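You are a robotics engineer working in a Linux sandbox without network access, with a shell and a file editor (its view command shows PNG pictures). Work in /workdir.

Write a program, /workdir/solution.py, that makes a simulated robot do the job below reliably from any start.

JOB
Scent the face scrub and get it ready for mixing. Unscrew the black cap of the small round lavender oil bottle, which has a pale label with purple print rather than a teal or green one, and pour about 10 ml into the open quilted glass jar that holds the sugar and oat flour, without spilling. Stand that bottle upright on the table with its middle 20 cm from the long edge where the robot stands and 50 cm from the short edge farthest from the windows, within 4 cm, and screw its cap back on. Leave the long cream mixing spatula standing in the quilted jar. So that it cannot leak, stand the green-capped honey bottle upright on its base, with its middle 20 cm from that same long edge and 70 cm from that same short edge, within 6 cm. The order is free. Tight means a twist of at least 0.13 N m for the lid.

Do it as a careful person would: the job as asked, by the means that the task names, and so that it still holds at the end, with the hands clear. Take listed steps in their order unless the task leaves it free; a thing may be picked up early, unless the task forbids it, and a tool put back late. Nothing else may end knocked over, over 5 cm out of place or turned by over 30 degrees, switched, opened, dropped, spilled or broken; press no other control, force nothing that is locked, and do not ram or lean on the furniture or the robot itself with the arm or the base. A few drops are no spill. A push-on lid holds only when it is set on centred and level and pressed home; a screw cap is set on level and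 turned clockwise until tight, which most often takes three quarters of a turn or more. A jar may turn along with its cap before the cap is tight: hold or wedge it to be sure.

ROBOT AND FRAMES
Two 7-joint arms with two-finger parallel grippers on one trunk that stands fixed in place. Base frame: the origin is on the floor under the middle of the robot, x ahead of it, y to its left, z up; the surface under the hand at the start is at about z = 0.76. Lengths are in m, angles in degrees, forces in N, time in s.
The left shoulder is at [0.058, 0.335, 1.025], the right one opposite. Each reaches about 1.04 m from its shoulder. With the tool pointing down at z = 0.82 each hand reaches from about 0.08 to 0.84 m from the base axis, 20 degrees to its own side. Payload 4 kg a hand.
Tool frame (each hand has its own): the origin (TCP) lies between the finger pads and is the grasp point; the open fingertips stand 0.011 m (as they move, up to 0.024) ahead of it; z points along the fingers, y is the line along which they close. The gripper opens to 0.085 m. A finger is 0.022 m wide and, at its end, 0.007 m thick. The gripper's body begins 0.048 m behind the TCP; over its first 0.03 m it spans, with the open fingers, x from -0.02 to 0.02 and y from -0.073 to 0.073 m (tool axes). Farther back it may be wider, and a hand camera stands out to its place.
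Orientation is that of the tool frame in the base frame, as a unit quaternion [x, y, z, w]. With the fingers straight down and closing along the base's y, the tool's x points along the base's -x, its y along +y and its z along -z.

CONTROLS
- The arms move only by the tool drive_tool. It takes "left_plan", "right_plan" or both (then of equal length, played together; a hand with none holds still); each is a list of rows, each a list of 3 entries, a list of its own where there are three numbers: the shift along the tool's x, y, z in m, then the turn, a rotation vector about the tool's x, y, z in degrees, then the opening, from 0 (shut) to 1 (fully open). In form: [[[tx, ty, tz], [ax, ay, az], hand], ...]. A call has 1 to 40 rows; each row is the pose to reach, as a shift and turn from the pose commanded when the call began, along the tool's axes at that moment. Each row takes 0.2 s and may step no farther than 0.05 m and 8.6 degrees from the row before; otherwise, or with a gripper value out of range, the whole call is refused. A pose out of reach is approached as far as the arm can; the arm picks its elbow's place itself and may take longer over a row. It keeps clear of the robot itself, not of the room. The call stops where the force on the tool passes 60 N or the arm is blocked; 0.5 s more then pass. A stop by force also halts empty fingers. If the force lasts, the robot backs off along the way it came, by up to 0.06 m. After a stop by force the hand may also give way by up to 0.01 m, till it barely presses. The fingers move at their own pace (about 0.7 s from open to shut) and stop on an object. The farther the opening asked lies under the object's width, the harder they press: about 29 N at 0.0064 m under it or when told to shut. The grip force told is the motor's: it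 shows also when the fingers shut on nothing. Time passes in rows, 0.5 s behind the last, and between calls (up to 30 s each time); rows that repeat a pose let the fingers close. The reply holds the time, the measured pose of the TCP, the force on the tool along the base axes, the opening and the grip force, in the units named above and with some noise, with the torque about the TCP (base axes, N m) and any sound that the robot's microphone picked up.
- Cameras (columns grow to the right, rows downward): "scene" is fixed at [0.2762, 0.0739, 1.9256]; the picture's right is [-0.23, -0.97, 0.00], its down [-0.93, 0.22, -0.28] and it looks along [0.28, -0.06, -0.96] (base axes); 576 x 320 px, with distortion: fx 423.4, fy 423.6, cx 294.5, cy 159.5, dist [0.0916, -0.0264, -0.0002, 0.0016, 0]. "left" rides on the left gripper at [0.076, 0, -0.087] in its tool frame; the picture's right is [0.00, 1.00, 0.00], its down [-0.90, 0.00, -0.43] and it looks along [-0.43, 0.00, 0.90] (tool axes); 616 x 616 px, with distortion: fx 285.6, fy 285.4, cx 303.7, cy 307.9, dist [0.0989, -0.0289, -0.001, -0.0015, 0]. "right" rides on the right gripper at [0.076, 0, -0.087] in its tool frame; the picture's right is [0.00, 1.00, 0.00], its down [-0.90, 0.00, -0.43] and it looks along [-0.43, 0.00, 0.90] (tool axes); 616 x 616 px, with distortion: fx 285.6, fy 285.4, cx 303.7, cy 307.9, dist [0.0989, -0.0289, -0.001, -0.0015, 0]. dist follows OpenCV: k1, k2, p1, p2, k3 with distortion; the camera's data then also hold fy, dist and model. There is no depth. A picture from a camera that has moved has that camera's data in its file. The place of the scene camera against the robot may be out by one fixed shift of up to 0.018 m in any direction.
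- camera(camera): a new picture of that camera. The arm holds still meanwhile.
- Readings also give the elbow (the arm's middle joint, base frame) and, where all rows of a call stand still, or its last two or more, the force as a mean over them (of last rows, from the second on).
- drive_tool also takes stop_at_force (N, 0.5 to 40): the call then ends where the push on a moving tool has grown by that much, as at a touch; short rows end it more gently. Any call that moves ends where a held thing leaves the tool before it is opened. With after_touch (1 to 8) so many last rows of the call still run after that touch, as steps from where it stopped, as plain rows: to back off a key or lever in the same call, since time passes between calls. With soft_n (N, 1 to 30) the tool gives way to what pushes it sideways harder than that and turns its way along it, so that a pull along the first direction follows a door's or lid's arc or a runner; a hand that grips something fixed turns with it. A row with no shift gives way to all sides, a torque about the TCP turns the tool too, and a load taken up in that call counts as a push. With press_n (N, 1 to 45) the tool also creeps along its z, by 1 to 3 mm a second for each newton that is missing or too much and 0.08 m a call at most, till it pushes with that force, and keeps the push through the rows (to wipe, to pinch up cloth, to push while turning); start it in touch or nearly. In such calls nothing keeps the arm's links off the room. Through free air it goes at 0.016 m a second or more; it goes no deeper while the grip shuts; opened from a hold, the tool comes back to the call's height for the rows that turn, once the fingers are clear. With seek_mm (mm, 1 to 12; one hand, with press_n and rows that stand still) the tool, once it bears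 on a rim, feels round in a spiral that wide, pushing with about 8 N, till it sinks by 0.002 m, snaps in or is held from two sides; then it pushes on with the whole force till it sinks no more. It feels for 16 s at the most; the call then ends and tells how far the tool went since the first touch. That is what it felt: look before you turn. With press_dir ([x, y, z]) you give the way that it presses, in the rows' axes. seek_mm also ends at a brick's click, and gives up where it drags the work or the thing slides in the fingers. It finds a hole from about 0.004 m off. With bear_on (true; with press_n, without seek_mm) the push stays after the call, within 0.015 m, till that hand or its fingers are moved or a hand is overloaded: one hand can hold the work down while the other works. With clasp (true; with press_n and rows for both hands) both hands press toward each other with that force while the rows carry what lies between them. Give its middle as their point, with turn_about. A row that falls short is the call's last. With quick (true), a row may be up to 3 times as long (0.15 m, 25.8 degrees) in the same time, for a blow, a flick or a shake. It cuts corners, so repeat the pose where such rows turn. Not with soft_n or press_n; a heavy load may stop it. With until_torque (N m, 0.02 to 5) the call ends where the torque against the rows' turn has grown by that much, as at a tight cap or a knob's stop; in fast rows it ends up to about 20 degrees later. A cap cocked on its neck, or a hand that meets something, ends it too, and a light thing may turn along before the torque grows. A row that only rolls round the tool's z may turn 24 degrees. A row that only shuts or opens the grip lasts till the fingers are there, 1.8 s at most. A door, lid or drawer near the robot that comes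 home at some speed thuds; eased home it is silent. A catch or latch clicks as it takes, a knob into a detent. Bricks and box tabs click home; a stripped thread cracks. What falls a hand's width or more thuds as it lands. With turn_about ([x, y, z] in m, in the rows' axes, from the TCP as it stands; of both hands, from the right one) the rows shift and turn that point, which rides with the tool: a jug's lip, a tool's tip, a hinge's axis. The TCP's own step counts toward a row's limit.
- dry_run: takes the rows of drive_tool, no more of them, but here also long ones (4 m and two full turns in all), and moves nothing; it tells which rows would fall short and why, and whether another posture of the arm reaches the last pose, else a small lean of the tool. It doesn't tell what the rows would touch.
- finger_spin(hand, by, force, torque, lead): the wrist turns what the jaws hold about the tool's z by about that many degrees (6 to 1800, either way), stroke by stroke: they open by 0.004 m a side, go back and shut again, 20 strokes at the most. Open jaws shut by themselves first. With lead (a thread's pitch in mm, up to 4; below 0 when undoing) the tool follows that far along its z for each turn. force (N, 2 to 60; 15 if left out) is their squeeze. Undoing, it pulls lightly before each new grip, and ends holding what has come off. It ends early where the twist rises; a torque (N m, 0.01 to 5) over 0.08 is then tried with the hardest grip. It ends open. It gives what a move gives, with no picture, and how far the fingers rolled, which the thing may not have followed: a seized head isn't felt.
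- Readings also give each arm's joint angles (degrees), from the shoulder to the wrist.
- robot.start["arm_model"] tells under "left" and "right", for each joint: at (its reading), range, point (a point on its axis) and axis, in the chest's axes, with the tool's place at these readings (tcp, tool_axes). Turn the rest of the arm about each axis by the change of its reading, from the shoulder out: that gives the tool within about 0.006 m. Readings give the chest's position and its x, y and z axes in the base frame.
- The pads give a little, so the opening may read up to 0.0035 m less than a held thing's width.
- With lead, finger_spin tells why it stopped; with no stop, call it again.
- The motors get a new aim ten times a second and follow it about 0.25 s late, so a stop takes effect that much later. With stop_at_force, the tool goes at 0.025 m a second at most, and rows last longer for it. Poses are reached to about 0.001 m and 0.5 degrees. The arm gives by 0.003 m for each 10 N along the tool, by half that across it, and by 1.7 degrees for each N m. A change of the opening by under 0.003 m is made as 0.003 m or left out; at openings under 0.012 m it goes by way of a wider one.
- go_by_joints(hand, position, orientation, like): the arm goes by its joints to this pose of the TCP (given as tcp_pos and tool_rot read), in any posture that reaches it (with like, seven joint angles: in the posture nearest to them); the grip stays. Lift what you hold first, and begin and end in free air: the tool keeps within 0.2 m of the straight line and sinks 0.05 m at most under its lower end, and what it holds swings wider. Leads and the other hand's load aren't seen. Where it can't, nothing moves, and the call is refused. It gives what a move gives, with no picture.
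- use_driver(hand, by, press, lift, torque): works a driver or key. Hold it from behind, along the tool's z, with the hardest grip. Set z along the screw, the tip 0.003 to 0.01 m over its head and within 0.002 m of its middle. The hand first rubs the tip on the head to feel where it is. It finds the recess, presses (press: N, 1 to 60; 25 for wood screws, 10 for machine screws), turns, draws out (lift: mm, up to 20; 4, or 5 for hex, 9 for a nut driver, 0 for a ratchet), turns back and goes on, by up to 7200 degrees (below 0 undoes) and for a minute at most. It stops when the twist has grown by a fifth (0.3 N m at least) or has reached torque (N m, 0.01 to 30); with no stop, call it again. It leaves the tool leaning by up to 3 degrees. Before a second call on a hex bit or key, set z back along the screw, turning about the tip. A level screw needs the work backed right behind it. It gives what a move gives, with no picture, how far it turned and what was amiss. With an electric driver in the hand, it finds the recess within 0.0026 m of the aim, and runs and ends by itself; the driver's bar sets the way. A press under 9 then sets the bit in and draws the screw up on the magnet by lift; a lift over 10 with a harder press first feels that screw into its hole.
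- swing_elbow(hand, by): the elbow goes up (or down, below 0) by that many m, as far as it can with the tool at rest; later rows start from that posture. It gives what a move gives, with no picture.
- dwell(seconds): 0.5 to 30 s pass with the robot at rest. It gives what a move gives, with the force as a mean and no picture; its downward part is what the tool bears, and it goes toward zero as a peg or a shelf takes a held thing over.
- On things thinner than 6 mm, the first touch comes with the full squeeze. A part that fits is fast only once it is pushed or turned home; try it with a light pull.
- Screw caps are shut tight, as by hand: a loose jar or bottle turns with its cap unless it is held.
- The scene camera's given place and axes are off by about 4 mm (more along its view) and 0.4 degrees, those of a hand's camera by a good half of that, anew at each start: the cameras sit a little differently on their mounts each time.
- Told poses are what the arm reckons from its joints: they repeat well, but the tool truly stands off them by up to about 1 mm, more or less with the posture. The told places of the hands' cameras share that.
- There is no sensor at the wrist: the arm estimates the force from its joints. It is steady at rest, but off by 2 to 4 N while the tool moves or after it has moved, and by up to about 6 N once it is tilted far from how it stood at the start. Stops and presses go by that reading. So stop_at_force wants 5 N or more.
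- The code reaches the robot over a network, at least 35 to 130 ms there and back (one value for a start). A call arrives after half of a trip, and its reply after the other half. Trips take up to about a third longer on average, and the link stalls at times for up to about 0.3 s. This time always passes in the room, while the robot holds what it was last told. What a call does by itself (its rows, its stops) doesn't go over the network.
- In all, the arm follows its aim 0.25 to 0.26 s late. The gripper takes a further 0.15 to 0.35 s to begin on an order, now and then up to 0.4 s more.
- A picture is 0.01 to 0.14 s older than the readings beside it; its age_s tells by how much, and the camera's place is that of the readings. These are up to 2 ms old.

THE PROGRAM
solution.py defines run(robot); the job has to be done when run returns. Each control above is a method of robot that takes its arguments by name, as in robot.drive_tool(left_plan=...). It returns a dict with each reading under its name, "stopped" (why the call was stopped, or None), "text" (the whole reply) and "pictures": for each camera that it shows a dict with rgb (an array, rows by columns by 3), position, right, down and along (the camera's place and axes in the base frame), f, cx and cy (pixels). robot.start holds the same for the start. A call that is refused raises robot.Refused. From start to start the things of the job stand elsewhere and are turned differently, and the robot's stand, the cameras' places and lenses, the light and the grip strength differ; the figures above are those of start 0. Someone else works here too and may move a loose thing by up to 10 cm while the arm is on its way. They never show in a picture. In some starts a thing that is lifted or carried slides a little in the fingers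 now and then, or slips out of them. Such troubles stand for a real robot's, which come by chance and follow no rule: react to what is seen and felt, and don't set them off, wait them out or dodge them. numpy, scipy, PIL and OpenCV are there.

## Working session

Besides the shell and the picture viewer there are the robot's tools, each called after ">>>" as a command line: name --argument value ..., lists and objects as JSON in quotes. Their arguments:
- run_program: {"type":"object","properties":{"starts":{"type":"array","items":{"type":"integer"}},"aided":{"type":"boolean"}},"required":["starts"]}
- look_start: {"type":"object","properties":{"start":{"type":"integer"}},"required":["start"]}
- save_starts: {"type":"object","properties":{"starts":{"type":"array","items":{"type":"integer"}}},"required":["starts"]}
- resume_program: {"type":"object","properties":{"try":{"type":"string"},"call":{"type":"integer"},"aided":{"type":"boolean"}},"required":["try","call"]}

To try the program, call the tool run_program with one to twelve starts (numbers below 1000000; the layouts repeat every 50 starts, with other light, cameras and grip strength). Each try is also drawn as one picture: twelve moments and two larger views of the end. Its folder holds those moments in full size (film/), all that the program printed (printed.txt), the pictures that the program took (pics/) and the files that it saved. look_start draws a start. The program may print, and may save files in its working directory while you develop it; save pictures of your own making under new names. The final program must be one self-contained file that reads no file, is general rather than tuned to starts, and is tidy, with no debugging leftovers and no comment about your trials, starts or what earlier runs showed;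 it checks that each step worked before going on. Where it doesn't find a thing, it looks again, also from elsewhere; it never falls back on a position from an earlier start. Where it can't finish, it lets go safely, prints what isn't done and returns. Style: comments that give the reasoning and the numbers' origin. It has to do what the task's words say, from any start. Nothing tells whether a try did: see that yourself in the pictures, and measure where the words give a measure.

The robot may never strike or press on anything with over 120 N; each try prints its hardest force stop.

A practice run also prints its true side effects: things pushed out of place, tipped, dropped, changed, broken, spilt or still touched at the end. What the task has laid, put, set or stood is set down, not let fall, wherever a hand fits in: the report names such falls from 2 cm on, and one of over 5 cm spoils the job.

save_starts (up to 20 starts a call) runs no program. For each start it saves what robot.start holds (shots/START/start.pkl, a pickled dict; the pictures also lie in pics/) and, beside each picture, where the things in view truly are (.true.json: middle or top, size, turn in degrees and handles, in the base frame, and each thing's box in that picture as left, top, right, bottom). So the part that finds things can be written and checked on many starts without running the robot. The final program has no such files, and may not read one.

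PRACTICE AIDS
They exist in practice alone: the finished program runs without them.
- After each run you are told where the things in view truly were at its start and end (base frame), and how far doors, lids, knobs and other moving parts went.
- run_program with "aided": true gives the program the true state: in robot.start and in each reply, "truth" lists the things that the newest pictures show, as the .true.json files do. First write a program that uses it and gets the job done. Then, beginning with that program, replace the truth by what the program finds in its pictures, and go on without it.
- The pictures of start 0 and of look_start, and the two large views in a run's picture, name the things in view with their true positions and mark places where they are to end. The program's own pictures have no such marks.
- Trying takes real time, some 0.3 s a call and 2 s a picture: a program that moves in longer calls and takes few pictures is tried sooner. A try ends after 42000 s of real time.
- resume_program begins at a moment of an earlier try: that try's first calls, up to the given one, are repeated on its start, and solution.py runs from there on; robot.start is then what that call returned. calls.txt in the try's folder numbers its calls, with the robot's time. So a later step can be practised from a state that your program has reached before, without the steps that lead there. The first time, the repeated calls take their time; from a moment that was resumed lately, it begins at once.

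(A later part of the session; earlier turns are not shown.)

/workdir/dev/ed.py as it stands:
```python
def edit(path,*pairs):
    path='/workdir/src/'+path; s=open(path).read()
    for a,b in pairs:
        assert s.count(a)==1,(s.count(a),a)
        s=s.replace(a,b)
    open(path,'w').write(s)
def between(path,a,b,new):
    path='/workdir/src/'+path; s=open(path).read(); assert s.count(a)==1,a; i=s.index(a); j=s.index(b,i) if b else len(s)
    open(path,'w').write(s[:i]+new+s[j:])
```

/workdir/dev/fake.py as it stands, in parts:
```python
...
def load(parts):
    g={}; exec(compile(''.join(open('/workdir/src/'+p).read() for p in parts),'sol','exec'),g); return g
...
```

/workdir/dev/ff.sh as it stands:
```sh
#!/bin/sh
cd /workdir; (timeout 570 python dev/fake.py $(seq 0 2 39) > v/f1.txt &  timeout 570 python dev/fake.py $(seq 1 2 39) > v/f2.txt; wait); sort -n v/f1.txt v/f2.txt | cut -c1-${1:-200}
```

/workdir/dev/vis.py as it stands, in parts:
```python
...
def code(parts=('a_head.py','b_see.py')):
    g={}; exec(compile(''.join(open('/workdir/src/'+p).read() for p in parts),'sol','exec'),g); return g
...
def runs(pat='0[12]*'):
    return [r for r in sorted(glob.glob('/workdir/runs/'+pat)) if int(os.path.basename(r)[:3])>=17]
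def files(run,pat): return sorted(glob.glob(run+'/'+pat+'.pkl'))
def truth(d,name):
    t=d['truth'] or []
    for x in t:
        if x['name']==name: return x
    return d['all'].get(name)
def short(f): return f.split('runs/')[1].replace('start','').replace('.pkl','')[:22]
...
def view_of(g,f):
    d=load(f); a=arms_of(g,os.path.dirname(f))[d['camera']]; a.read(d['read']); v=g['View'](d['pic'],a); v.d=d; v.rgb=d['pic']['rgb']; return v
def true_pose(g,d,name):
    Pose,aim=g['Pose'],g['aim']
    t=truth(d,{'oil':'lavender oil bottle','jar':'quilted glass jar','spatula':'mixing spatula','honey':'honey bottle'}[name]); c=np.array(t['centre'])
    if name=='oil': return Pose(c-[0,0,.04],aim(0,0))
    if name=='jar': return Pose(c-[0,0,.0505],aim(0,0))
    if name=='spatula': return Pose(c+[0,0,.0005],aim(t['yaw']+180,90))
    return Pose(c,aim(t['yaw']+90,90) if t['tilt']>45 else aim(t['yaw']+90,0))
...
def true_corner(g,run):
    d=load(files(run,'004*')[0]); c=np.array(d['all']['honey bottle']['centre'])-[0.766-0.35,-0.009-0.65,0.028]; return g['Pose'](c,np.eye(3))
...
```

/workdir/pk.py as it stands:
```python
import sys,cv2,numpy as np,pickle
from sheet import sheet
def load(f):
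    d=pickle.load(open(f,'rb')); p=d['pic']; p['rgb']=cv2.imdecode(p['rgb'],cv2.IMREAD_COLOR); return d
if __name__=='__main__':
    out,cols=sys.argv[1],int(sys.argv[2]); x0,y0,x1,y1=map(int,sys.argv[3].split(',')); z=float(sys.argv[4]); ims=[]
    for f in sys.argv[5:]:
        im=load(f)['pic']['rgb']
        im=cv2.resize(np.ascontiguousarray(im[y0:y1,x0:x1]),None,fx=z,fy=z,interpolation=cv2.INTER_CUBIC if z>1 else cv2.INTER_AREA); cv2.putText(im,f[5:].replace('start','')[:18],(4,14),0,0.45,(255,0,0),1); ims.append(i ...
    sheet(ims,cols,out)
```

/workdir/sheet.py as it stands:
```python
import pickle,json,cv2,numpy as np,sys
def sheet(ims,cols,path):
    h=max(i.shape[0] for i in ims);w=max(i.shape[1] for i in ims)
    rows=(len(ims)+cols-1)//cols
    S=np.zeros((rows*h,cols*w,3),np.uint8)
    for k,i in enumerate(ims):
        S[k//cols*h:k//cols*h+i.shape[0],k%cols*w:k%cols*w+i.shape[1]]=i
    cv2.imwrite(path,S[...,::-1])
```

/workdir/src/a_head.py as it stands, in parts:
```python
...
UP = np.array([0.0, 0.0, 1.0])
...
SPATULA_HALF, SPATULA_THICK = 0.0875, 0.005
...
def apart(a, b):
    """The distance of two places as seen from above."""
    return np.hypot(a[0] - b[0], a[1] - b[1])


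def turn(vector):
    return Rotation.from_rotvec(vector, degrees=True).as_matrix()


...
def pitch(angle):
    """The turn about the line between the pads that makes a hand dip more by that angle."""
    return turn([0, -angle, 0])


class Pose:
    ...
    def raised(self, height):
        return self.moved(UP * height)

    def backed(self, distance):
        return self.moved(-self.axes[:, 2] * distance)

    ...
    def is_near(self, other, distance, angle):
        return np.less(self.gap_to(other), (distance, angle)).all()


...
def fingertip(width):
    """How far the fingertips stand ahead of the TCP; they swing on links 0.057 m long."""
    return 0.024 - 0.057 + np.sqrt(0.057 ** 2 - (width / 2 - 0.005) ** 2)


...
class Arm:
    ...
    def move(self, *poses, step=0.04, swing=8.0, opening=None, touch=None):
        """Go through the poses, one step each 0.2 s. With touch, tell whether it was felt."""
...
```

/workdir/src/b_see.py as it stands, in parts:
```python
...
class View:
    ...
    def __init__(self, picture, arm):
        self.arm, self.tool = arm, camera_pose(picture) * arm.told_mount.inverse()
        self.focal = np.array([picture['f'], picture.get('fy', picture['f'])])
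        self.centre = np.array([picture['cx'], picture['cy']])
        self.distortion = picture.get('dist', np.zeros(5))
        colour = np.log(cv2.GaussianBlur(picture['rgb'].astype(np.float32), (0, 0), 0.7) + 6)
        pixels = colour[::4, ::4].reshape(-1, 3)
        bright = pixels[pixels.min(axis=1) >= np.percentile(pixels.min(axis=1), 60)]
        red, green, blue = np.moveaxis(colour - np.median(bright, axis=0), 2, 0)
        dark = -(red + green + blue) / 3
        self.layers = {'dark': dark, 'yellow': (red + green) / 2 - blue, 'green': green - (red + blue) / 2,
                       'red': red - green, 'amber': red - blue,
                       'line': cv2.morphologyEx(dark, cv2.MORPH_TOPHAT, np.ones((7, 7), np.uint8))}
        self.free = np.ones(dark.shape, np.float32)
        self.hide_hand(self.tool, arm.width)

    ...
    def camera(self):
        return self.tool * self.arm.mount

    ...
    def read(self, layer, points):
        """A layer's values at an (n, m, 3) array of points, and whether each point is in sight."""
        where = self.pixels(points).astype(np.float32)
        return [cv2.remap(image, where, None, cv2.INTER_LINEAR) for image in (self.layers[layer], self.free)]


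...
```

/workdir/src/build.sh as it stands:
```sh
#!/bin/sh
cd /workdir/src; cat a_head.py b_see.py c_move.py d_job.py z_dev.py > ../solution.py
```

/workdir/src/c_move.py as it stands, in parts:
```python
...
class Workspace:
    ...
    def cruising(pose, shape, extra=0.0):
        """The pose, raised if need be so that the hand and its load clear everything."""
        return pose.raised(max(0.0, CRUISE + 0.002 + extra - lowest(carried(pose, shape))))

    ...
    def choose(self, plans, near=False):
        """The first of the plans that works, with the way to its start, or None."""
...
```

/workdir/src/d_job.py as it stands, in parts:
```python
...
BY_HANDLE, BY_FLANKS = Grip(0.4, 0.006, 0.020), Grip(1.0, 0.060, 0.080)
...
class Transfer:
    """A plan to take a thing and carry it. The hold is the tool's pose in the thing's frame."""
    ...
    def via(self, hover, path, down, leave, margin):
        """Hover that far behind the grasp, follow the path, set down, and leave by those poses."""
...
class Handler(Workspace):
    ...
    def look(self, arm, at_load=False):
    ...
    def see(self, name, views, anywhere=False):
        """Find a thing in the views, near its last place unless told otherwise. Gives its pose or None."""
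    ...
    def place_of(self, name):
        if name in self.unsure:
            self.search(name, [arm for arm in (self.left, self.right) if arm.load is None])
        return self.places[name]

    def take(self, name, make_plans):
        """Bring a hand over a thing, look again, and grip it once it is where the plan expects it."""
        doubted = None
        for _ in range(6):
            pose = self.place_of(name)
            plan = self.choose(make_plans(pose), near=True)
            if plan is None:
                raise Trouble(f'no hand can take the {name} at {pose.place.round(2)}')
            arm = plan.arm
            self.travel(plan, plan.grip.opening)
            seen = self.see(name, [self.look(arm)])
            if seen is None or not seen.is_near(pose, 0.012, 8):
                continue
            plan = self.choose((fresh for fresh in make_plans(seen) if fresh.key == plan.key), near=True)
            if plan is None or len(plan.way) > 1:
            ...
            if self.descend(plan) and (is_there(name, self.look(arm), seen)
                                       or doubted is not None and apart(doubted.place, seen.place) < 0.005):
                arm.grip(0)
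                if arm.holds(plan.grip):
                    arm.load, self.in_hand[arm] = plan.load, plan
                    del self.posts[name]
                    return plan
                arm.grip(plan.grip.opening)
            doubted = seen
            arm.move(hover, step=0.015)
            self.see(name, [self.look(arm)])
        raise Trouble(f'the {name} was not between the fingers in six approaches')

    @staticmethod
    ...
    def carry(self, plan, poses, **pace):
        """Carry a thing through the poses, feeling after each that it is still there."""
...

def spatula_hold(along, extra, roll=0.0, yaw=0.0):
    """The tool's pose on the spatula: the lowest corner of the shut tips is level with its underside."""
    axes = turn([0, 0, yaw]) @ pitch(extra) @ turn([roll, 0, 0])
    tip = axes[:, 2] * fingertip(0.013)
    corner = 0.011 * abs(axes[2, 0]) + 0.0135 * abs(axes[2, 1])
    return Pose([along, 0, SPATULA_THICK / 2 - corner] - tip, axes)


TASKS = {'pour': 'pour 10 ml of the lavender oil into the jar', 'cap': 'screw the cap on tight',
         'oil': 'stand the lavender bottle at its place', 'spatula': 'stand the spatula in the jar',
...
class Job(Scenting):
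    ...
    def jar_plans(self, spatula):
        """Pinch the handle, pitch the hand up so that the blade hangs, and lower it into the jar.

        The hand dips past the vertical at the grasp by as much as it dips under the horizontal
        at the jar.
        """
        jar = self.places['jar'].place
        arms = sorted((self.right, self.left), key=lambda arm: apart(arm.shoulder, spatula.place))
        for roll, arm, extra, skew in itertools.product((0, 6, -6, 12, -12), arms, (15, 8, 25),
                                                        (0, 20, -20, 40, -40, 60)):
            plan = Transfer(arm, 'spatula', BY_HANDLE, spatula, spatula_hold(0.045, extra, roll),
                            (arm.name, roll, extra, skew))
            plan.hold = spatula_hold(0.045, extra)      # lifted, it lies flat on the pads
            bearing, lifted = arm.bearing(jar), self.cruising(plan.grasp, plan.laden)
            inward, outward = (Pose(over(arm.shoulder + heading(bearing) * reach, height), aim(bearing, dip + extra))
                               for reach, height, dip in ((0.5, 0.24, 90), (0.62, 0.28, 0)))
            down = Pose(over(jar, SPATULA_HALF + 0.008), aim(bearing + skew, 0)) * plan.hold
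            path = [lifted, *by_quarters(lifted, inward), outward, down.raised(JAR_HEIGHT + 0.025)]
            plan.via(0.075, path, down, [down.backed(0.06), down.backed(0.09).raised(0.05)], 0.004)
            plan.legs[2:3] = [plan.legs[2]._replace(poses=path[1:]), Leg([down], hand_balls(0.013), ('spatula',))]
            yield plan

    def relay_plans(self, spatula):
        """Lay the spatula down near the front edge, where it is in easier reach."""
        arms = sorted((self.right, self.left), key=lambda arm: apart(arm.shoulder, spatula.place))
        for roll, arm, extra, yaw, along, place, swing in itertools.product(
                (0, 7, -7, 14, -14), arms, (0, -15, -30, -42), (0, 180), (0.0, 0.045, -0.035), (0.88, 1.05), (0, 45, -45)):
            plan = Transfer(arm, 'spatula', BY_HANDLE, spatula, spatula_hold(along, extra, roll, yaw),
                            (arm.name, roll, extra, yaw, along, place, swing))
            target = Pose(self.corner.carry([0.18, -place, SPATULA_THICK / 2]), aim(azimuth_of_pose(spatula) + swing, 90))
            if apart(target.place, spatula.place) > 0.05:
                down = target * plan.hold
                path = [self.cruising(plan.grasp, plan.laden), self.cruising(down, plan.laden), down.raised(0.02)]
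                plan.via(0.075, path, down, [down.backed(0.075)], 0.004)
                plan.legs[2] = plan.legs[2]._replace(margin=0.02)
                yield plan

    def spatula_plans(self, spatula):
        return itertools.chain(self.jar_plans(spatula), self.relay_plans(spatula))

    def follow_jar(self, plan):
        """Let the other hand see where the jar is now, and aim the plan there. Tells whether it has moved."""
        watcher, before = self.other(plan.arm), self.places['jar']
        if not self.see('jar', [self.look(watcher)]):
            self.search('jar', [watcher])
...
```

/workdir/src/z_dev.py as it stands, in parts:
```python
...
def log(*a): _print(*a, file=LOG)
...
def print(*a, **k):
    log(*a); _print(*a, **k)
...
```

```bash
cd /workdir && cat > t.py <<'E'
from dev.vis import *
import sys
g=code(); k=g['KINDS']['spatula'][0]
out=[]
for run in runs('02[1-4]*')[int(sys.argv[1])::2]:
    try: corner=true_corner(g,run)
    except Exception: continue
    fs=files(run,'00[12]*')+files(run,'*take_r')[-3:]+(files(run,'04[0-9]*') if '024_start11' in run else [])
    for f in fs:
        v=view_of(g,f); t=truth(v.d,'mixing spatula')
        if not t or t['tilt']>5 or t['centre'][2]>0.77: continue
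        P=true_pose(g,v.d,'spatula'); seen=v.read('yellow',P.carry(g['on_axis'](-0.08,0.08))[None])[1].mean()
        if seen<0.7 or np.linalg.norm(v.camera.place-P.place)>0.6: continue
        base=v.layers['yellow'].copy(); c=cv2.GaussianBlur(v.rgb.astype(np.float32),(0,0),0.7); L=np.log(c+6); raw=(L[...,0]+L[...,1])/2-L[...,2]
        row=[]
        for boost,lo in ((0,240),(2,240),(3,245)):
            v.layers['yellow']=base+boost*np.clip((c[...,1]-lo)/(253-lo),0,1)*raw
            S=g['sightings']([v],k,corner,P)
            tr=[s for s,p in S if p.is_near(P,0.012,12)]; fa=[s for s,p in S if not p.is_near(P,0.012,12)]
            row+= [max(tr,default=0),max(fa,default=0)]
        out.append((short(f),row))
pickle.dump(out,open('v/sp%s.pkl'%sys.argv[1],'wb'))
E
(python t.py 0 & python t.py 1; wait); python - <<'E'
import pickle,numpy as np
o=pickle.load(open('/workdir/v/sp0.pkl','rb'))+pickle.load(open('/workdir/v/sp1.pkl','rb')); A=np.array([r for _,r in o]); print(len(A))
print('true pct',np.percentile(A[:,0::2],[0,5,10,25,50],axis=0).round(2).T); print('false pct',np.percentile(A[:,1::2],[50,90,95,100],axis=0).round(2).T)
for n,r in o:
    if min(r[0::2])<0.56 or max(r[1::2])>0.45: print(n,np.round(r,2))
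E
```

```text
42
true pct [[0.32 0.44 0.47 0.61 0.7 ]
 [0.53 0.58 0.6  0.66 0.75]
 [0.51 0.58 0.6  0.66 0.75]]
false pct [[0.25 0.38 0.39 0.55]
 [0.29 0.42 0.44 0.55]
 [0.28 0.43 0.47 0.55]]
024_11/002_look_from_r [0.46 0.31 0.78 0.43 0.84 0.5 ]
024_11/040_take_r [0.44 0.34 0.85 0.42 0.9  0.47]
024_11/041_look_from_r [0.44 0.27 0.87 0.44 0.9  0.45]
024_11/043_look_from_r [0.32 0.23 0.7  0.32 0.8  0.44]
024_11/044_look_from_r [0.49 0.22 0.88 0.47 0.89 0.36]
024_11/047_look_from_r [0.4  0.27 0.64 0.33 0.75 0.36]
024_17/002_look_from_r [0.51 0.21 0.54 0.21 0.51 0.21]
024_17/033_take_r [0.53 0.   0.53 0.   0.53 0.  ]
024_3/002_look_from_r [0.8  0.55 0.8  0.55 0.8  0.55]
```

```bash
cd /workdir && cat dev/tfind.py; cat dev/ed.py; cat dev/rep.py
```

```text
from dev.vis import *
g=code(); name=sys.argv[1]; pats=sys.argv[2].split(','); near=len(sys.argv)>3 and sys.argv[3]=='near'
for r in runs(os.environ.get('R','0[12]*')):
    fs=sum((files(r,p) for p in pats),[])
    for group in ([[f] for f in fs] if near else [fs]):
        if not group: continue
        V=[view_of(g,f) for f in group]; T=true_pose(g,V[-1].d,name); t=time.time()
        res=g['sightings'](V,g['KINDS'][name][0],true_corner(g,r),T.moved([0.03,0.02,0]) if near else None); t=time.time()-t
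        if not res: print(short(group[0]),'none'); continue
        out=[]
        for s,P in res:
            e=(P.place-T.place)[:2]*1000; a=P.gap_to(T)[1]; good=np.hypot(*e)<15 and a<15
            out.append((good,s,e,a))
        G=[o for o in out if o[0]]; B=[o for o in out if not o[0]]
        print('%-22s'%short(group[0]),'true %.2f e%s a%.1f'%(G[0][1],G[0][2].round(1),G[0][3]) if G else 'MISS', '| false',' '.join('%.2f@%s,%d'%(b[1],b[2].round().astype(int).tolist(),b[3]) for b in B[:2]),'%.1fs'%t,flush=True)
def edit(path,*pairs):
    path='/workdir/src/'+path; s=open(path).read()
    for a,b in pairs:
        assert s.count(a)==1,(s.count(a),a)
        s=s.replace(a,b)
    open(path,'w').write(s)
def between(path,a,b,new):
    path='/workdir/src/'+path; s=open(path).read(); assert s.count(a)==1,a; i=s.index(a); j=s.index(b,i) if b else len(s)
    open(path,'w').write(s[:i]+new+s[j:])
"""compact report of runs: only what is out of the ordinary"""
import sys,glob,re,os,ast
import numpy as np
for r in sorted(glob.glob('/workdir/runs/'+sys.argv[1]+'*'),key=lambda r:(r.split('_start')[0],int(r.split('start')[1]))):
    if not os.path.exists(r+'/log.txt'): print(r[14:],open(r+'/printed.txt').read()[:600]); continue
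    out=[]; lv=[]; sp=[]; call=0; last={}; seen={}
    for l in open(r+'/log.txt'):
        l=l.rstrip().replace('np.float64','')
        if l.startswith('#'):
            call=int(l[1:].split()[0])
            if 'fingers rolled' in l: sp.append(re.search(r'rolled: (\S+)',l)[1][:-2]+('' if 'come off' in l or 'rose to the torque' in l else '!'+l[-60:]))
            elif re.search(r'left the|thud|crack|blocked|out of reach|sound|heard|slip',l): out.append('#%d %s'%(call,l.split('] ')[-1][:130]))
            continue
        t=l.strip()
        if t.startswith('OIL_LEVEL'): lv.append(re.findall(r'[\d.]+|None',t)[-2])
        elif t.startswith('HELD'):
            m=re.match(r'HELD (\w+) (\[.*?\]) tilt (\d+) nominal (\d+)',t); d=np.array(ast.literal_eval(m[2])); ti=int(m[3])
            dt=ti-int(m[4]) if m[1]!='spatula' else (90-abs(90-ti))-(90-abs(90-(90-int(m[4]))))
            p=last.get(m[1],(np.zeros(3),0))
            if (np.abs(d-p[0]).max()>5 or abs(dt-p[1])>7) and (np.abs(d).max()>5 or abs(dt)>7): out.append('#%d held %s %s %+d° %s'%(call,m[1],d.tolist(),dt,t[-7:]))
            last[m[1]]=(d,dt)
        elif t.startswith('FIND '):
            e=re.search(r'err(\[.*?\])',t); n=t.split()[1]; p=re.search(r'n\d+ (\[.*?\])',t)
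            if 'NONE' in t or e and np.abs(ast.literal_eval(e[1])).max()>7: out.append('#%d %s'%(call,t[5:-5]))
            if p and n=='jar':
                p=np.array(ast.literal_eval(p[1]))
                if n in seen and np.abs(p-seen[n]).max()>0.015: out.append('#%d jar moved %s'%(call,(p-seen[n]).round(3)[:2]))
                seen[n]=p
        elif t.startswith('FIT_IN'):
            e=re.search(r'err(\[.*?\])',t); h=re.search(r'looks (\[.*?\]) a(\[.*?\])',t)
            odd=h and 'held_looks' in t and (np.abs(np.array(ast.literal_eval(h[1]))-last.get('fit',[16,0,-5])).max()>4)
            if odd: last['fit']=ast.literal_eval(h[1])
            if 'NONE' in t or odd or e and np.abs(ast.literal_eval(e[1])).max()>3: out.append('#%d %s'%(call,t[12:-5]))
        elif t.startswith(('IS_THERE','SHOWS')):
            if 'False' in t: out.append('#%d %s'%(call,t[:-5]))
        elif t.startswith('FIND_CORNER'):
            if 'None' in t: out.append('no corner')
        elif t: out.append('#%d >> %s'%(call,t[:260]))
    print(r[14:],'ml',*lv,'spin',*sp)
    for o in out[:int(os.environ.get('N',14))]: print('     ',o)
```

```bash
cd /workdir && cp -r src src_old3 && cat > dev/reg.py <<'E'
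"""regression of the finders on the survey views: true and best false agreement"""
from dev.vis import *
g=code(); R={}
for r in runs(sys.argv[1])[int(sys.argv[2])::2]:
    fs=files(r,'00[1-4]*')
    if len(fs)<4 or not load(fs[0])['truth']: continue
    V=[view_of(g,f) for f in fs]; c=true_corner(g,r); C=g['find_corner'](V); R.setdefault('corner',[]).append((short(fs[0])[:7],np.linalg.norm(C.place-c.place) if C else 1,0))
    for name in('jar','oil','spatula','honey'):
        T=true_pose(g,V[-1].d,name); res=g['sightings'](V,g['KINDS'][name][0],c)
        good=[s for s,P in res if P.is_near(T,0.02,15)]; bad=[s for s,P in res if not P.is_near(T,0.02,15)]
        if name=='oil': bad=bad[2:]
        R.setdefault(name,[]).append((short(fs[0])[:7],max(good,default=0),max(bad,default=0)))
pickle.dump(R,open('v/reg%s.pkl'%sys.argv[2],'wb'))
E
cat > dev/reg.sh <<'E'
cd /workdir; (python -m dev.reg "$1" 0 & python -m dev.reg "$1" 1; wait); python - <<'F'
import pickle,numpy as np
a,b=(pickle.load(open('/workdir/v/reg%d.pkl'%i,'rb')) for i in(0,1))
for k in a:
    r=a[k]+b.get(k,[]); print(k,len(r),'low',[(n,round(float(t),3)) for n,t,f in sorted(r,key=lambda x:x[1]*(-1 if k=='corner' else 1))[:3]],'false',[(n,round(float(f),2)) for n,t,f in sorted(r,key=lambda x:-x[2])[:3]],'median',round(float(np.median([x[1] for x in r])),2))
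F
E
time sh dev/reg.sh '02[1-4]*'
python - <<'E'
from dev.ed import *
edit('b_see.py',("""        colour = np.log(cv2.GaussianBlur(picture['rgb'].astype(np.float32), (0, 0), 0.7) + 6)
""","""        smooth = cv2.GaussianBlur(picture['rgb'].astype(np.float32), (0, 0), 0.7)
        colour = np.log(smooth + 6)
        # In sunlight red and green clip, and about a third of a pale yellow is all that remains.
        lost = 2 * np.clip((smooth[..., 1] - 240) / 13, 0, 1) * (colour @ np.float32([0.5, 0.5, -1]))
"""),("""'yellow': (red + green) / 2 - blue, 'green': green - (red + blue) / 2,
                       'red': red - green, 'amber': red - blue,""","""'yellow': (red + green) / 2 - blue + lost,
                       'green': green - (red + blue) / 2, 'red': red - green, 'amber': red - blue,"""))
E
sh dev/reg.sh '02[1-4]*'
```

```text
corner 17 low [('022_2/0', 1.0), ('023_1/0', 0.005), ('024_3/0', 0.004)] false [('023_0/0', 0.0), ('023_2/0', 0.0), ('024_10/', 0.0)] median 0.0
jar 17 low [('022_2/0', 0.478), ('023_1/0', 0.55), ('024_17/', 0.559)] false [('024_5/0', 0.4), ('024_11/', 0.38), ('022_2/0', 0.37)] median 0.65
oil 17 low [('022_2/0', 0.0), ('024_21/', 0.54), ('024_36/', 0.556)] false [('024_33/', 0.4), ('024_11/', 0.39), ('023_0/0', 0.39)] median 0.62
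spatula 17 low [('022_2/0', 0.0), ('024_36/', 0.489), ('024_17/', 0.563)] false [('022_2/0', 0.5), ('024_17/', 0.46), ('024_36/', 0.46)] median 0.69
honey 17 low [('022_2/0', 0.0), ('024_16/', 0.701), ('024_17/', 0.725)] false [('024_33/', 0.53), ('024_17/', 0.51), ('024_4/0', 0.5)] median 0.76
corner 17 low [('022_2/0', 1.0), ('023_1/0', 0.005), ('024_3/0', 0.004)] false [('023_0/0', 0.0), ('023_2/0', 0.0), ('024_10/', 0.0)] median 0.0
jar 17 low [('022_2/0', 0.478), ('023_1/0', 0.55), ('024_17/', 0.559)] false [('024_5/0', 0.4), ('024_11/', 0.38), ('022_2/0', 0.37)] median 0.65
oil 17 low [('022_2/0', 0.0), ('024_21/', 0.54), ('024_36/', 0.556)] false [('024_33/', 0.4), ('024_11/', 0.39), ('023_0/0', 0.39)] median 0.62
spatula 17 low [('022_2/0', 0.0), ('024_36/', 0.489), ('023_9/0', 0.617)] false [('022_2/0', 0.5), ('024_11/', 0.48), ('024_17/', 0.46)] median 0.71
honey 17 low [('022_2/0', 0.0), ('024_16/', 0.701), ('024_17/', 0.725)] false [('024_33/', 0.53), ('024_17/', 0.51), ('024_4/0', 0.5)] median 0.76
real	0m52.708s
user	1m30.373s
sys	0m2.682s
```

```bash
cd /workdir && python - <<'E'
from dev.ed import *
between('d_job.py','def spatula_hold(','TASKS = {','''def spatula_hold(along, extra, yaw=0.0):
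    """The tool's pose on the spatula, with the lowest corners of the shut tips at its underside.

    The tips are always level with each other: it is too thin for one of them to stand higher.
    """
    axes = turn([0, 0, yaw]) @ pitch(extra)
    corner = axes @ [0.011 * np.sign(extra), 0, fingertip(0.013)]
    return Pose([along, 0, SPATULA_THICK / 2] - corner, axes)


''')
edit('d_job.py',("""        for roll, arm, extra, skew in itertools.product((0, 6, -6, 12, -12), arms, (15, 8, 25),
                                                        (0, 20, -20, 40, -40, 60)):
            plan = Transfer(arm, 'spatula', BY_HANDLE, spatula, spatula_hold(0.045, extra, roll),
                            (arm.name, roll, extra, skew))
            plan.hold = spatula_hold(0.045, extra)      # lifted, it lies flat on the pads
""","""        for arm, extra, skew in itertools.product(arms, (15, 8, 25), (0, 20, -20, 40, -40, 60)):
            plan = Transfer(arm, 'spatula', BY_HANDLE, spatula, spatula_hold(0.055, extra), (arm.name, extra, skew))
"""))
between('d_job.py','    def relay_plans(','    def spatula_plans(','''    def relay_plans(self, spatula):
        """Lay the spatula down near the front edge, where it is in easier reach.

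        The hand reaches farther by leaning along the spatula. Over one that lies far off and
        crosswise it stands askew, and the shutting pads turn the spatula into line.
        """
        arms = sorted((self.right, self.left), key=lambda arm: apart(arm.shoulder, spatula.place))
        holds = [(askew, along, -lean, yaw) for askew, along, lean, yaw in itertools.product(
            (0, 15, -15, 30, -30, 42, -42), (0.0, 0.045, -0.03), (0, 15, 30, 42), (0, 180)) if abs(askew) <= lean]
        for (askew, along, extra, yaw), arm, place, swing in itertools.product(holds, arms, (0.88, 1.05), (0, 45, -45)):
            turned = spatula * Pose([along, 0, 0], turn([0, 0, askew])) * Pose([-along, 0, 0], np.eye(3))
            target = Pose(self.corner.carry([0.18, -place, SPATULA_THICK / 2]), turn(UP * swing) @ turned.axes)
            if apart(target.place, spatula.place) > 0.05:
                plan = Transfer(arm, 'spatula', BY_HANDLE, turned, spatula_hold(along, extra, yaw),
                                (arm.name, askew, along, extra, yaw, place, swing))
                down = target * plan.hold
                path = [self.cruising(plan.grasp, plan.laden), self.cruising(down, plan.laden), down.raised(0.02)]
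                plan.via(0.075, path, down, [down.backed(0.075)], 0.004)
                plan.legs[2] = plan.legs[2]._replace(margin=0.02)
                yield plan

''')
edit('d_job.py',("""        doubted = None
        for _ in range(6):
            pose = self.place_of(name)
            plan = self.choose(make_plans(pose), near=True)
""","""        doubted, missed = None, []
        for _ in range(6):
            pose = self.place_of(name)
            untried = (plan for plan in make_plans(pose) if not any(plan.hold.is_near(hold, 0.01, 5) for hold in missed))
            plan = self.choose(untried, near=True) or self.choose(make_plans(pose), near=True)
"""),("""            doubted = seen
            arm.move(hover, step=0.015)
            self.see(name, [self.look(arm)])
""","""            doubted = seen
            arm.move(hover, step=0.015)
            if self.see(name, [self.look(arm)]) and self.places[name].is_near(seen, 0.012, 8):
                missed.append(plan.hold)        # it has not been moved, so this hold is at fault
"""))
E
grep -n "azimuth_of_pose" src/*.py; sh dev/ff.sh 170
```

```text
src/d_job.py:26:def azimuth_of_pose(pose):
0 t274 j4 cpu2 o: s:r,15,40 h:r,F,0,0,-15,55,0 h:l,T,0,0,20,-55,0 ok
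1 t276 j3 cpu2 o: s:r,15,0 h:l,F,0,0,-8,55,0 h:r,T,0,0,20,55,0 ok
2 t264 j3 cpu2 o: s:r,15,0 h:r,F,0,0,-8,55,0 h:r,T,0,0,20,55,0 ok
3 t265 j3 cpu1 o: s:r,15,0 h:r,F,0,0,-8,55,0 h:r,T,0,0,20,55,0 ok
4 t267 j4 cpu1 o: s:r,15,0 h:r,F,0,0,-8,55,0 h:r,T,0,0,20,55,0 ok
5 t279 j4 cpu2 o: s:r,8,0 h:l,F,0,0,-8,55,0 h:r,T,0,0,20,55,0 ok
6 t262 j3 cpu1 o: s:r,15,0 h:r,F,0,0,-8,55,0 h:r,T,0,0,20,55,0 ok
7 t262 j3 cpu2 o: s:r,15,0 h:r,F,0,0,0,55,0 h:r,T,0,0,20,55,0 ok
8 t275 j3 cpu2 o: s:r,15,0 h:l,F,0,0,-8,55,0 h:r,T,0,0,20,55,0 ok
9 t302 j5 cpu4 o: s:r,0,0,0,0,1.05,0 s:r,15,40 h:r,F,0,0,-8,-40,0 h:r,T,0,0,20,-70,0 ok
10 t280 j5 cpu2 o: s:r,15,40 h:r,F,0,0,-8,55,0 h:r,T,0,0,20,55,0 ok
11 t289 j3 cpu3 o: s:r,15,0,-30,180,0.88,0 s:r,15,0 h:r,F,0,0,-8,55,0 h:r,T,0,0,20,55,0 ok
12 t277 j4 cpu2 o: s:r,15,0 h:l,F,0,0,0,55,0 h:r,T,0,0,20,55,0 ok
13 t284 j5 cpu2 o: s:r,15,0 h:l,F,0,0,0,55,0 h:r,T,0,0,20,55,0 ok
14 t265 j3 cpu2 o: s:r,15,0 h:r,F,0,0,-8,55,0 h:r,T,0,0,20,55,0 ok
15 t286 j5 cpu2 o: s:r,15,0 h:l,F,0,0,0,55,0 h:r,T,0,0,20,55,0 ok
16 t277 j4 cpu3 o: h:l,F,-12,0.015,0,55,-0.04 s:r,15,0 h:r,T,0,0,20,55,0 ok
17 t301 j4 cpu3 o: s:r,0,0,-30,0,0.88,45 s:r,15,0 h:l,F,0,0,0,55,0 h:r,T,0,0,20,55,0 ok
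18 t284 j5 cpu2 o: s:r,15,0 h:l,F,0,0,0,55,0 h:r,T,0,0,20,55,0 ok
19 t269 j3 cpu2 o: s:r,15,0 h:r,F,0,0,-8,55,0 h:r,T,0,0,20,55,0 ok
20 t258 j2 cpu1 o: s:r,15,0 h:r,F,0,0,-8,55,0 h:r,T,0,0,20,55,0 ok
21 t285 j3 cpu5 o: s:r,0,0,0,0,1.05,0 s:r,15,40 h:l,F,-12,0,0,-70,0 h:l,T,0,0,20,-55,0 ok
22 t267 j4 cpu4 o: s:r,15,0 h:r,F,0,0,0,55,0 h:r,T,0,0,20,55,0 ok
23 t268 j4 cpu3 o: s:l,15,-20 h:l,F,0,0,0,-55,0 h:l,T,0,0.015,30,-55,0 ok
24 t275 j4 cpu2 o: s:r,15,0 h:l,F,0,0,-8,55,0 h:r,T,0,0,20,55,0 ok
25 t269 j3 cpu2 o: s:r,15,0 h:r,F,0,0,-15,55,0 h:r,T,0,0,20,55,0 ok
26 t263 j4 cpu1 o: s:r,15,0 h:r,F,0,0,0,55,0 h:r,T,0,0,20,55,0 ok
27 t261 j3 cpu2 o: s:r,15,0 h:r,F,0,0,-8,55,0 h:r,T,0,0,20,55,0 ok
28 t279 j4 cpu2 o: s:r,15,0 h:l,F,0,0,0,55,0 h:r,T,0,0,20,55,0 ok
29 t260 j3 cpu19 o: h:r,F,0,0,-8,55,0 s:r,15,0 h:r,T,0,0,20,55,0 ok
30 t265 j3 cpu4 o: s:r,15,0 h:r,F,0,0,0,55,0 h:r,T,0,0,20,55,0 ok
31 t284 j5 cpu3 o: h:l,F,-12,0.015,0,55,-0.04 s:r,15,0 h:r,T,0,0,20,55,0 ok
32 t282 j4 cpu3 o: h:l,F,-12,0.015,0,55,-0.04 s:r,15,0 h:r,T,0,0,20,55,0 ok
33 t291 j3 cpu2 o: s:r,0,0,0,0,0.88,0 s:r,15,0 h:l,F,0,0,-8,55,0 h:r,T,0,0,20,55,0 ok
34 t263 j3 cpu4 o: s:r,8,0 h:r,F,0,0,0,55,0 h:r,T,0,0,20,55,0 ok
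35 t264 j3 cpu2 o: s:r,15,0 h:r,F,0,0,-8,55,0 h:r,T,0,0,20,55,0 ok
36 t299 j4 cpu3 o: s:r,0,0,-42,180,0.88,0 s:r,15,0 h:r,F,0,0,-15,55,0 h:r,T,0,0,20,55,0 ok
37 t266 j3 cpu1 o: s:r,15,0 h:r,F,0,0,-8,55,0 h:r,T,0,0,20,55,0 ok
38 t273 j4 cpu2 o: s:r,15,0 h:r,F,0,0,-8,55,0 h:r,T,0,0,20,55,0 ok
39 t261 j3 cpu1 o: s:r,15,0 h:r,F,0,0,-8,55,0 h:r,T,0,0,20,55,0 ok
```

```bash
cd /workdir && cat > t.py <<'E'
import sys
from dev.fake import *
cases=[(x,y,yaw) for x,y in ((0.87,-0.334),(0.94,-0.235)) for yaw in range(0,180,20)]
for x,y,yaw in cases[int(sys.argv[1])::2]:
    def ed(g,W):
        W['spatula']=g['Pose']([x,y,0.7625],g['aim'](yaw,90)); W['jar']=g['Pose']([0.611,-0.207,0.76],g['aim'](0,0))
    print(x,y,yaw,one(0,ed)[:200],flush=True)
E
(python t.py 0 > v/f1.txt & python t.py 1 > v/f2.txt; wait); sort -n -k1,1 -k3,3 v/f1.txt v/f2.txt
```

```text
0.87 -0.334 0 0 t324 j5 cpu3 o: s:r,0,0,-30,0,0.88,-45 s:r,0,0,-15,0,1.05,0 s:r,15,40 h:r,F,0,0,-15,55,0 h:l,T,0,0,20,-55,0 ok
0.87 -0.334 20 0 t325 j5 cpu4 o: s:r,0,0,-30,0,0.88,45 s:r,0,0,0,0,1.05,0 s:r,8,40 h:r,F,0,0,-15,55,0 h:l,T,0,0,20,-55,0 ok
0.87 -0.334 40 0 t304 j5 cpu3 o: s:r,0,0,-30,0,0.88,45 s:r,25,20 h:r,F,0,0,-15,55,0 h:l,T,0,0,20,-55,0 ok
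0.87 -0.334 60 0 t316 j4 cpu4 o: s:r,0,-0.03,-42,0,0.88,0 s:r,0,0,0,0,1.05,0 s:r,15,40 h:r,F,0,0,-15,55,0 h:l,T,0,0,20,-55,0 ok
0.87 -0.334 80 0 t299 j4 cpu4 o: s:r,30,0,-42,0,0.88,45 s:r,15,40 h:r,F,0,0,-15,55,0 h:l,T,0,0,20,-55,0 ok
0.87 -0.334 100 0 t295 j3 cpu5 o: s:r,-30,0,-42,180,0.88,0 s:r,15,40 h:r,F,0,0,-15,55,0 h:l,T,0,0,20,-55,0 ok
0.87 -0.334 120 0 t293 j3 cpu3 o: s:r,0,0.045,-42,180,0.88,0 s:r,15,40 h:r,F,0,0,-15,55,0 h:l,T,0,0,20,-55,0 ok
0.87 -0.334 140 0 t294 j3 cpu6 o: s:r,0,0,-30,180,0.88,0 s:r,15,40 h:r,F,0,0,-15,55,0 h:l,T,0,0,20,-55,0 ok
0.87 -0.334 160 0 t279 j4 cpu2 o: s:r,15,40 h:r,F,0,0,-15,55,0 h:l,T,0,0,20,-55,0 ok
0.94 -0.235 0 0 t325 j5 cpu3 o: s:r,0,0,-42,0,0.88,-45 s:r,0,0,-15,0,1.05,0 s:r,15,40 h:r,F,0,0,-15,55,0 h:l,T,0,0,20,-55,0 ok
0.94 -0.235 20 0 t325 j5 cpu4 o: s:r,0,0,-42,0,0.88,45 s:r,0,0,0,0,1.05,0 s:r,8,40 h:r,F,0,0,-15,55,0 h:l,T,0,0,20,-55,0 ok
0.94 -0.235 40 0 t305 j5 cpu3 o: s:r,0,0,-42,0,0.88,45 s:r,25,20 h:r,F,0,0,-15,55,0 h:l,T,0,0,20,-55,0 ok
0.94 -0.235 60 0 t299 j4 cpu4 o: s:r,15,-0.03,-42,0,0.88,45 s:r,15,40 h:r,F,0,0,-15,55,0 h:l,T,0,0,20,-55,0 ok
0.94 -0.235 80 0 t305 j5 cpu5 o: s:r,42,0,-42,0,0.88,45 s:r,25,20 h:r,F,0,0,-15,55,0 h:l,T,0,0,20,-55,0 ok
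0.94 -0.235 100 0 t218 j2 cpu9 o: h:r,F,0,0,-15,55,0 h:r,T,0,0,20,55,0 Trying to stand the spatula in the jar: no hand can take the spatula at [ 0.94 -0.24  0.76]. Trying to stand the spatula in the jar: no hand can 
0.94 -0.235 120 0 t308 j5 cpu6 o: s:r,-30,0.045,-42,180,0.88,0 s:r,15,40 h:r,F,0,0,-15,55,0 h:l,T,0,0,20,-55,0 ok
0.94 -0.235 140 0 t309 j5 cpu4 o: s:r,-15,0,-42,180,1.05,45 s:r,15,40 h:r,F,0,0,-15,55,0 h:l,T,0,0,20,-55,0 ok
0.94 -0.235 160 0 t307 j5 cpu3 o: s:r,0,0,-42,180,0.88,-45 s:r,15,40 h:r,F,0,0,-15,55,0 h:l,T,0,0,20,-55,0 ok
```

```bash
cd /workdir && ls runs/024_start4/*.pkl | sed 's/.*\///' | tr '\n' ' '; python - <<'E'
import glob,subprocess
fs=[]
for s in (4,10,23,29):
    a=sorted(glob.glob(f'runs/024_start{s}/*.pkl')); i=[k for k,f in enumerate(a) if 'follow_jar' in f][0]
    fs+=[a[i-2],a[i],a[i+1]]
print(fs); subprocess.run(['python','pk.py','v/a.png','3','0,0,616,616','0.7']+fs)
E
```

```text
001_look_from_r.pkl 002_look_from_r.pkl 003_look_from_l.pkl 004_look_from_l.pkl 005_take_l.pkl 006_take_l.pkl 007_check_hold_l.pkl 008_check_hold_l.pkl 009_hand_over_r.pkl 010_check_hold_l.pkl 011_hand_over_r.pkl 012_measure_hold_r.pkl 013_measure_hold_r.pkl 014_measure_hold_r.pkl 015_look_and_replan_r.pkl 016_measure_hold_r.pkl 017_look_and_replan_r.pkl 018_measure_hold_r.pkl 019_measure_hold_r.pkl 020_check_hold_l.pkl 021_check_hold_l.pkl 022_check_hold_l.pkl 023_check_hold_l.pkl 024_hand_back_l.pkl 025_take_r.pkl 026_take_r.pkl 027_check_hold_r.pkl 028_check_hold_r.pkl 029_check_hold_r.pkl 030_check_hold_r.pkl 031_check_hold_r.pkl 032_look_from_l.pkl 033_follow_jar_l.pkl 034_check_hold_r.pkl 035_follow_jar_l.pkl 036_check_hold_r.pkl 037_shift_spatula_r.pkl 038_take_r.pkl 039_take_r.pkl 040_check_hold_r.pkl 041_check_hold_r.pkl 042_check_hold_r.pkl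 043_shift_bottle_r.pkl 044_take_r.pkl 045_take_r.pkl 046_check_hold_r.pkl 047_check_hold_r.pkl 048_check_hold_r.pkl 049_check_hold_r.pkl 050_check_hold_r.pkl 051_check_hold_r.pkl 052_shift_bottle_r.pkl 053_look_from_l.pkl 054_look_from_r.pkl ['runs/024_start4/031_check_hold_r.pkl', 'runs/024_start4/033_follow_jar_l.pkl', 'runs/024_start4/034_check_hold_r.pkl', 'runs/024_start10/033_check_hold_r.pkl', 'runs/024_start10/035_follow_jar_l.pkl', 'runs/024_start10/036_check_hold_r.pkl', 'runs/024_start23/033_check_hold_l.pkl', 'runs/024_start23/035_follow_jar_r.pkl', 'runs/024_start23/036_check_hold_l.pkl', 'runs/024_start29/036_check_hold_r.pkl', 'runs/024_start29/038_follow_jar_l.pkl', 'runs/024_start29/039_check_hold_r.pkl']
```

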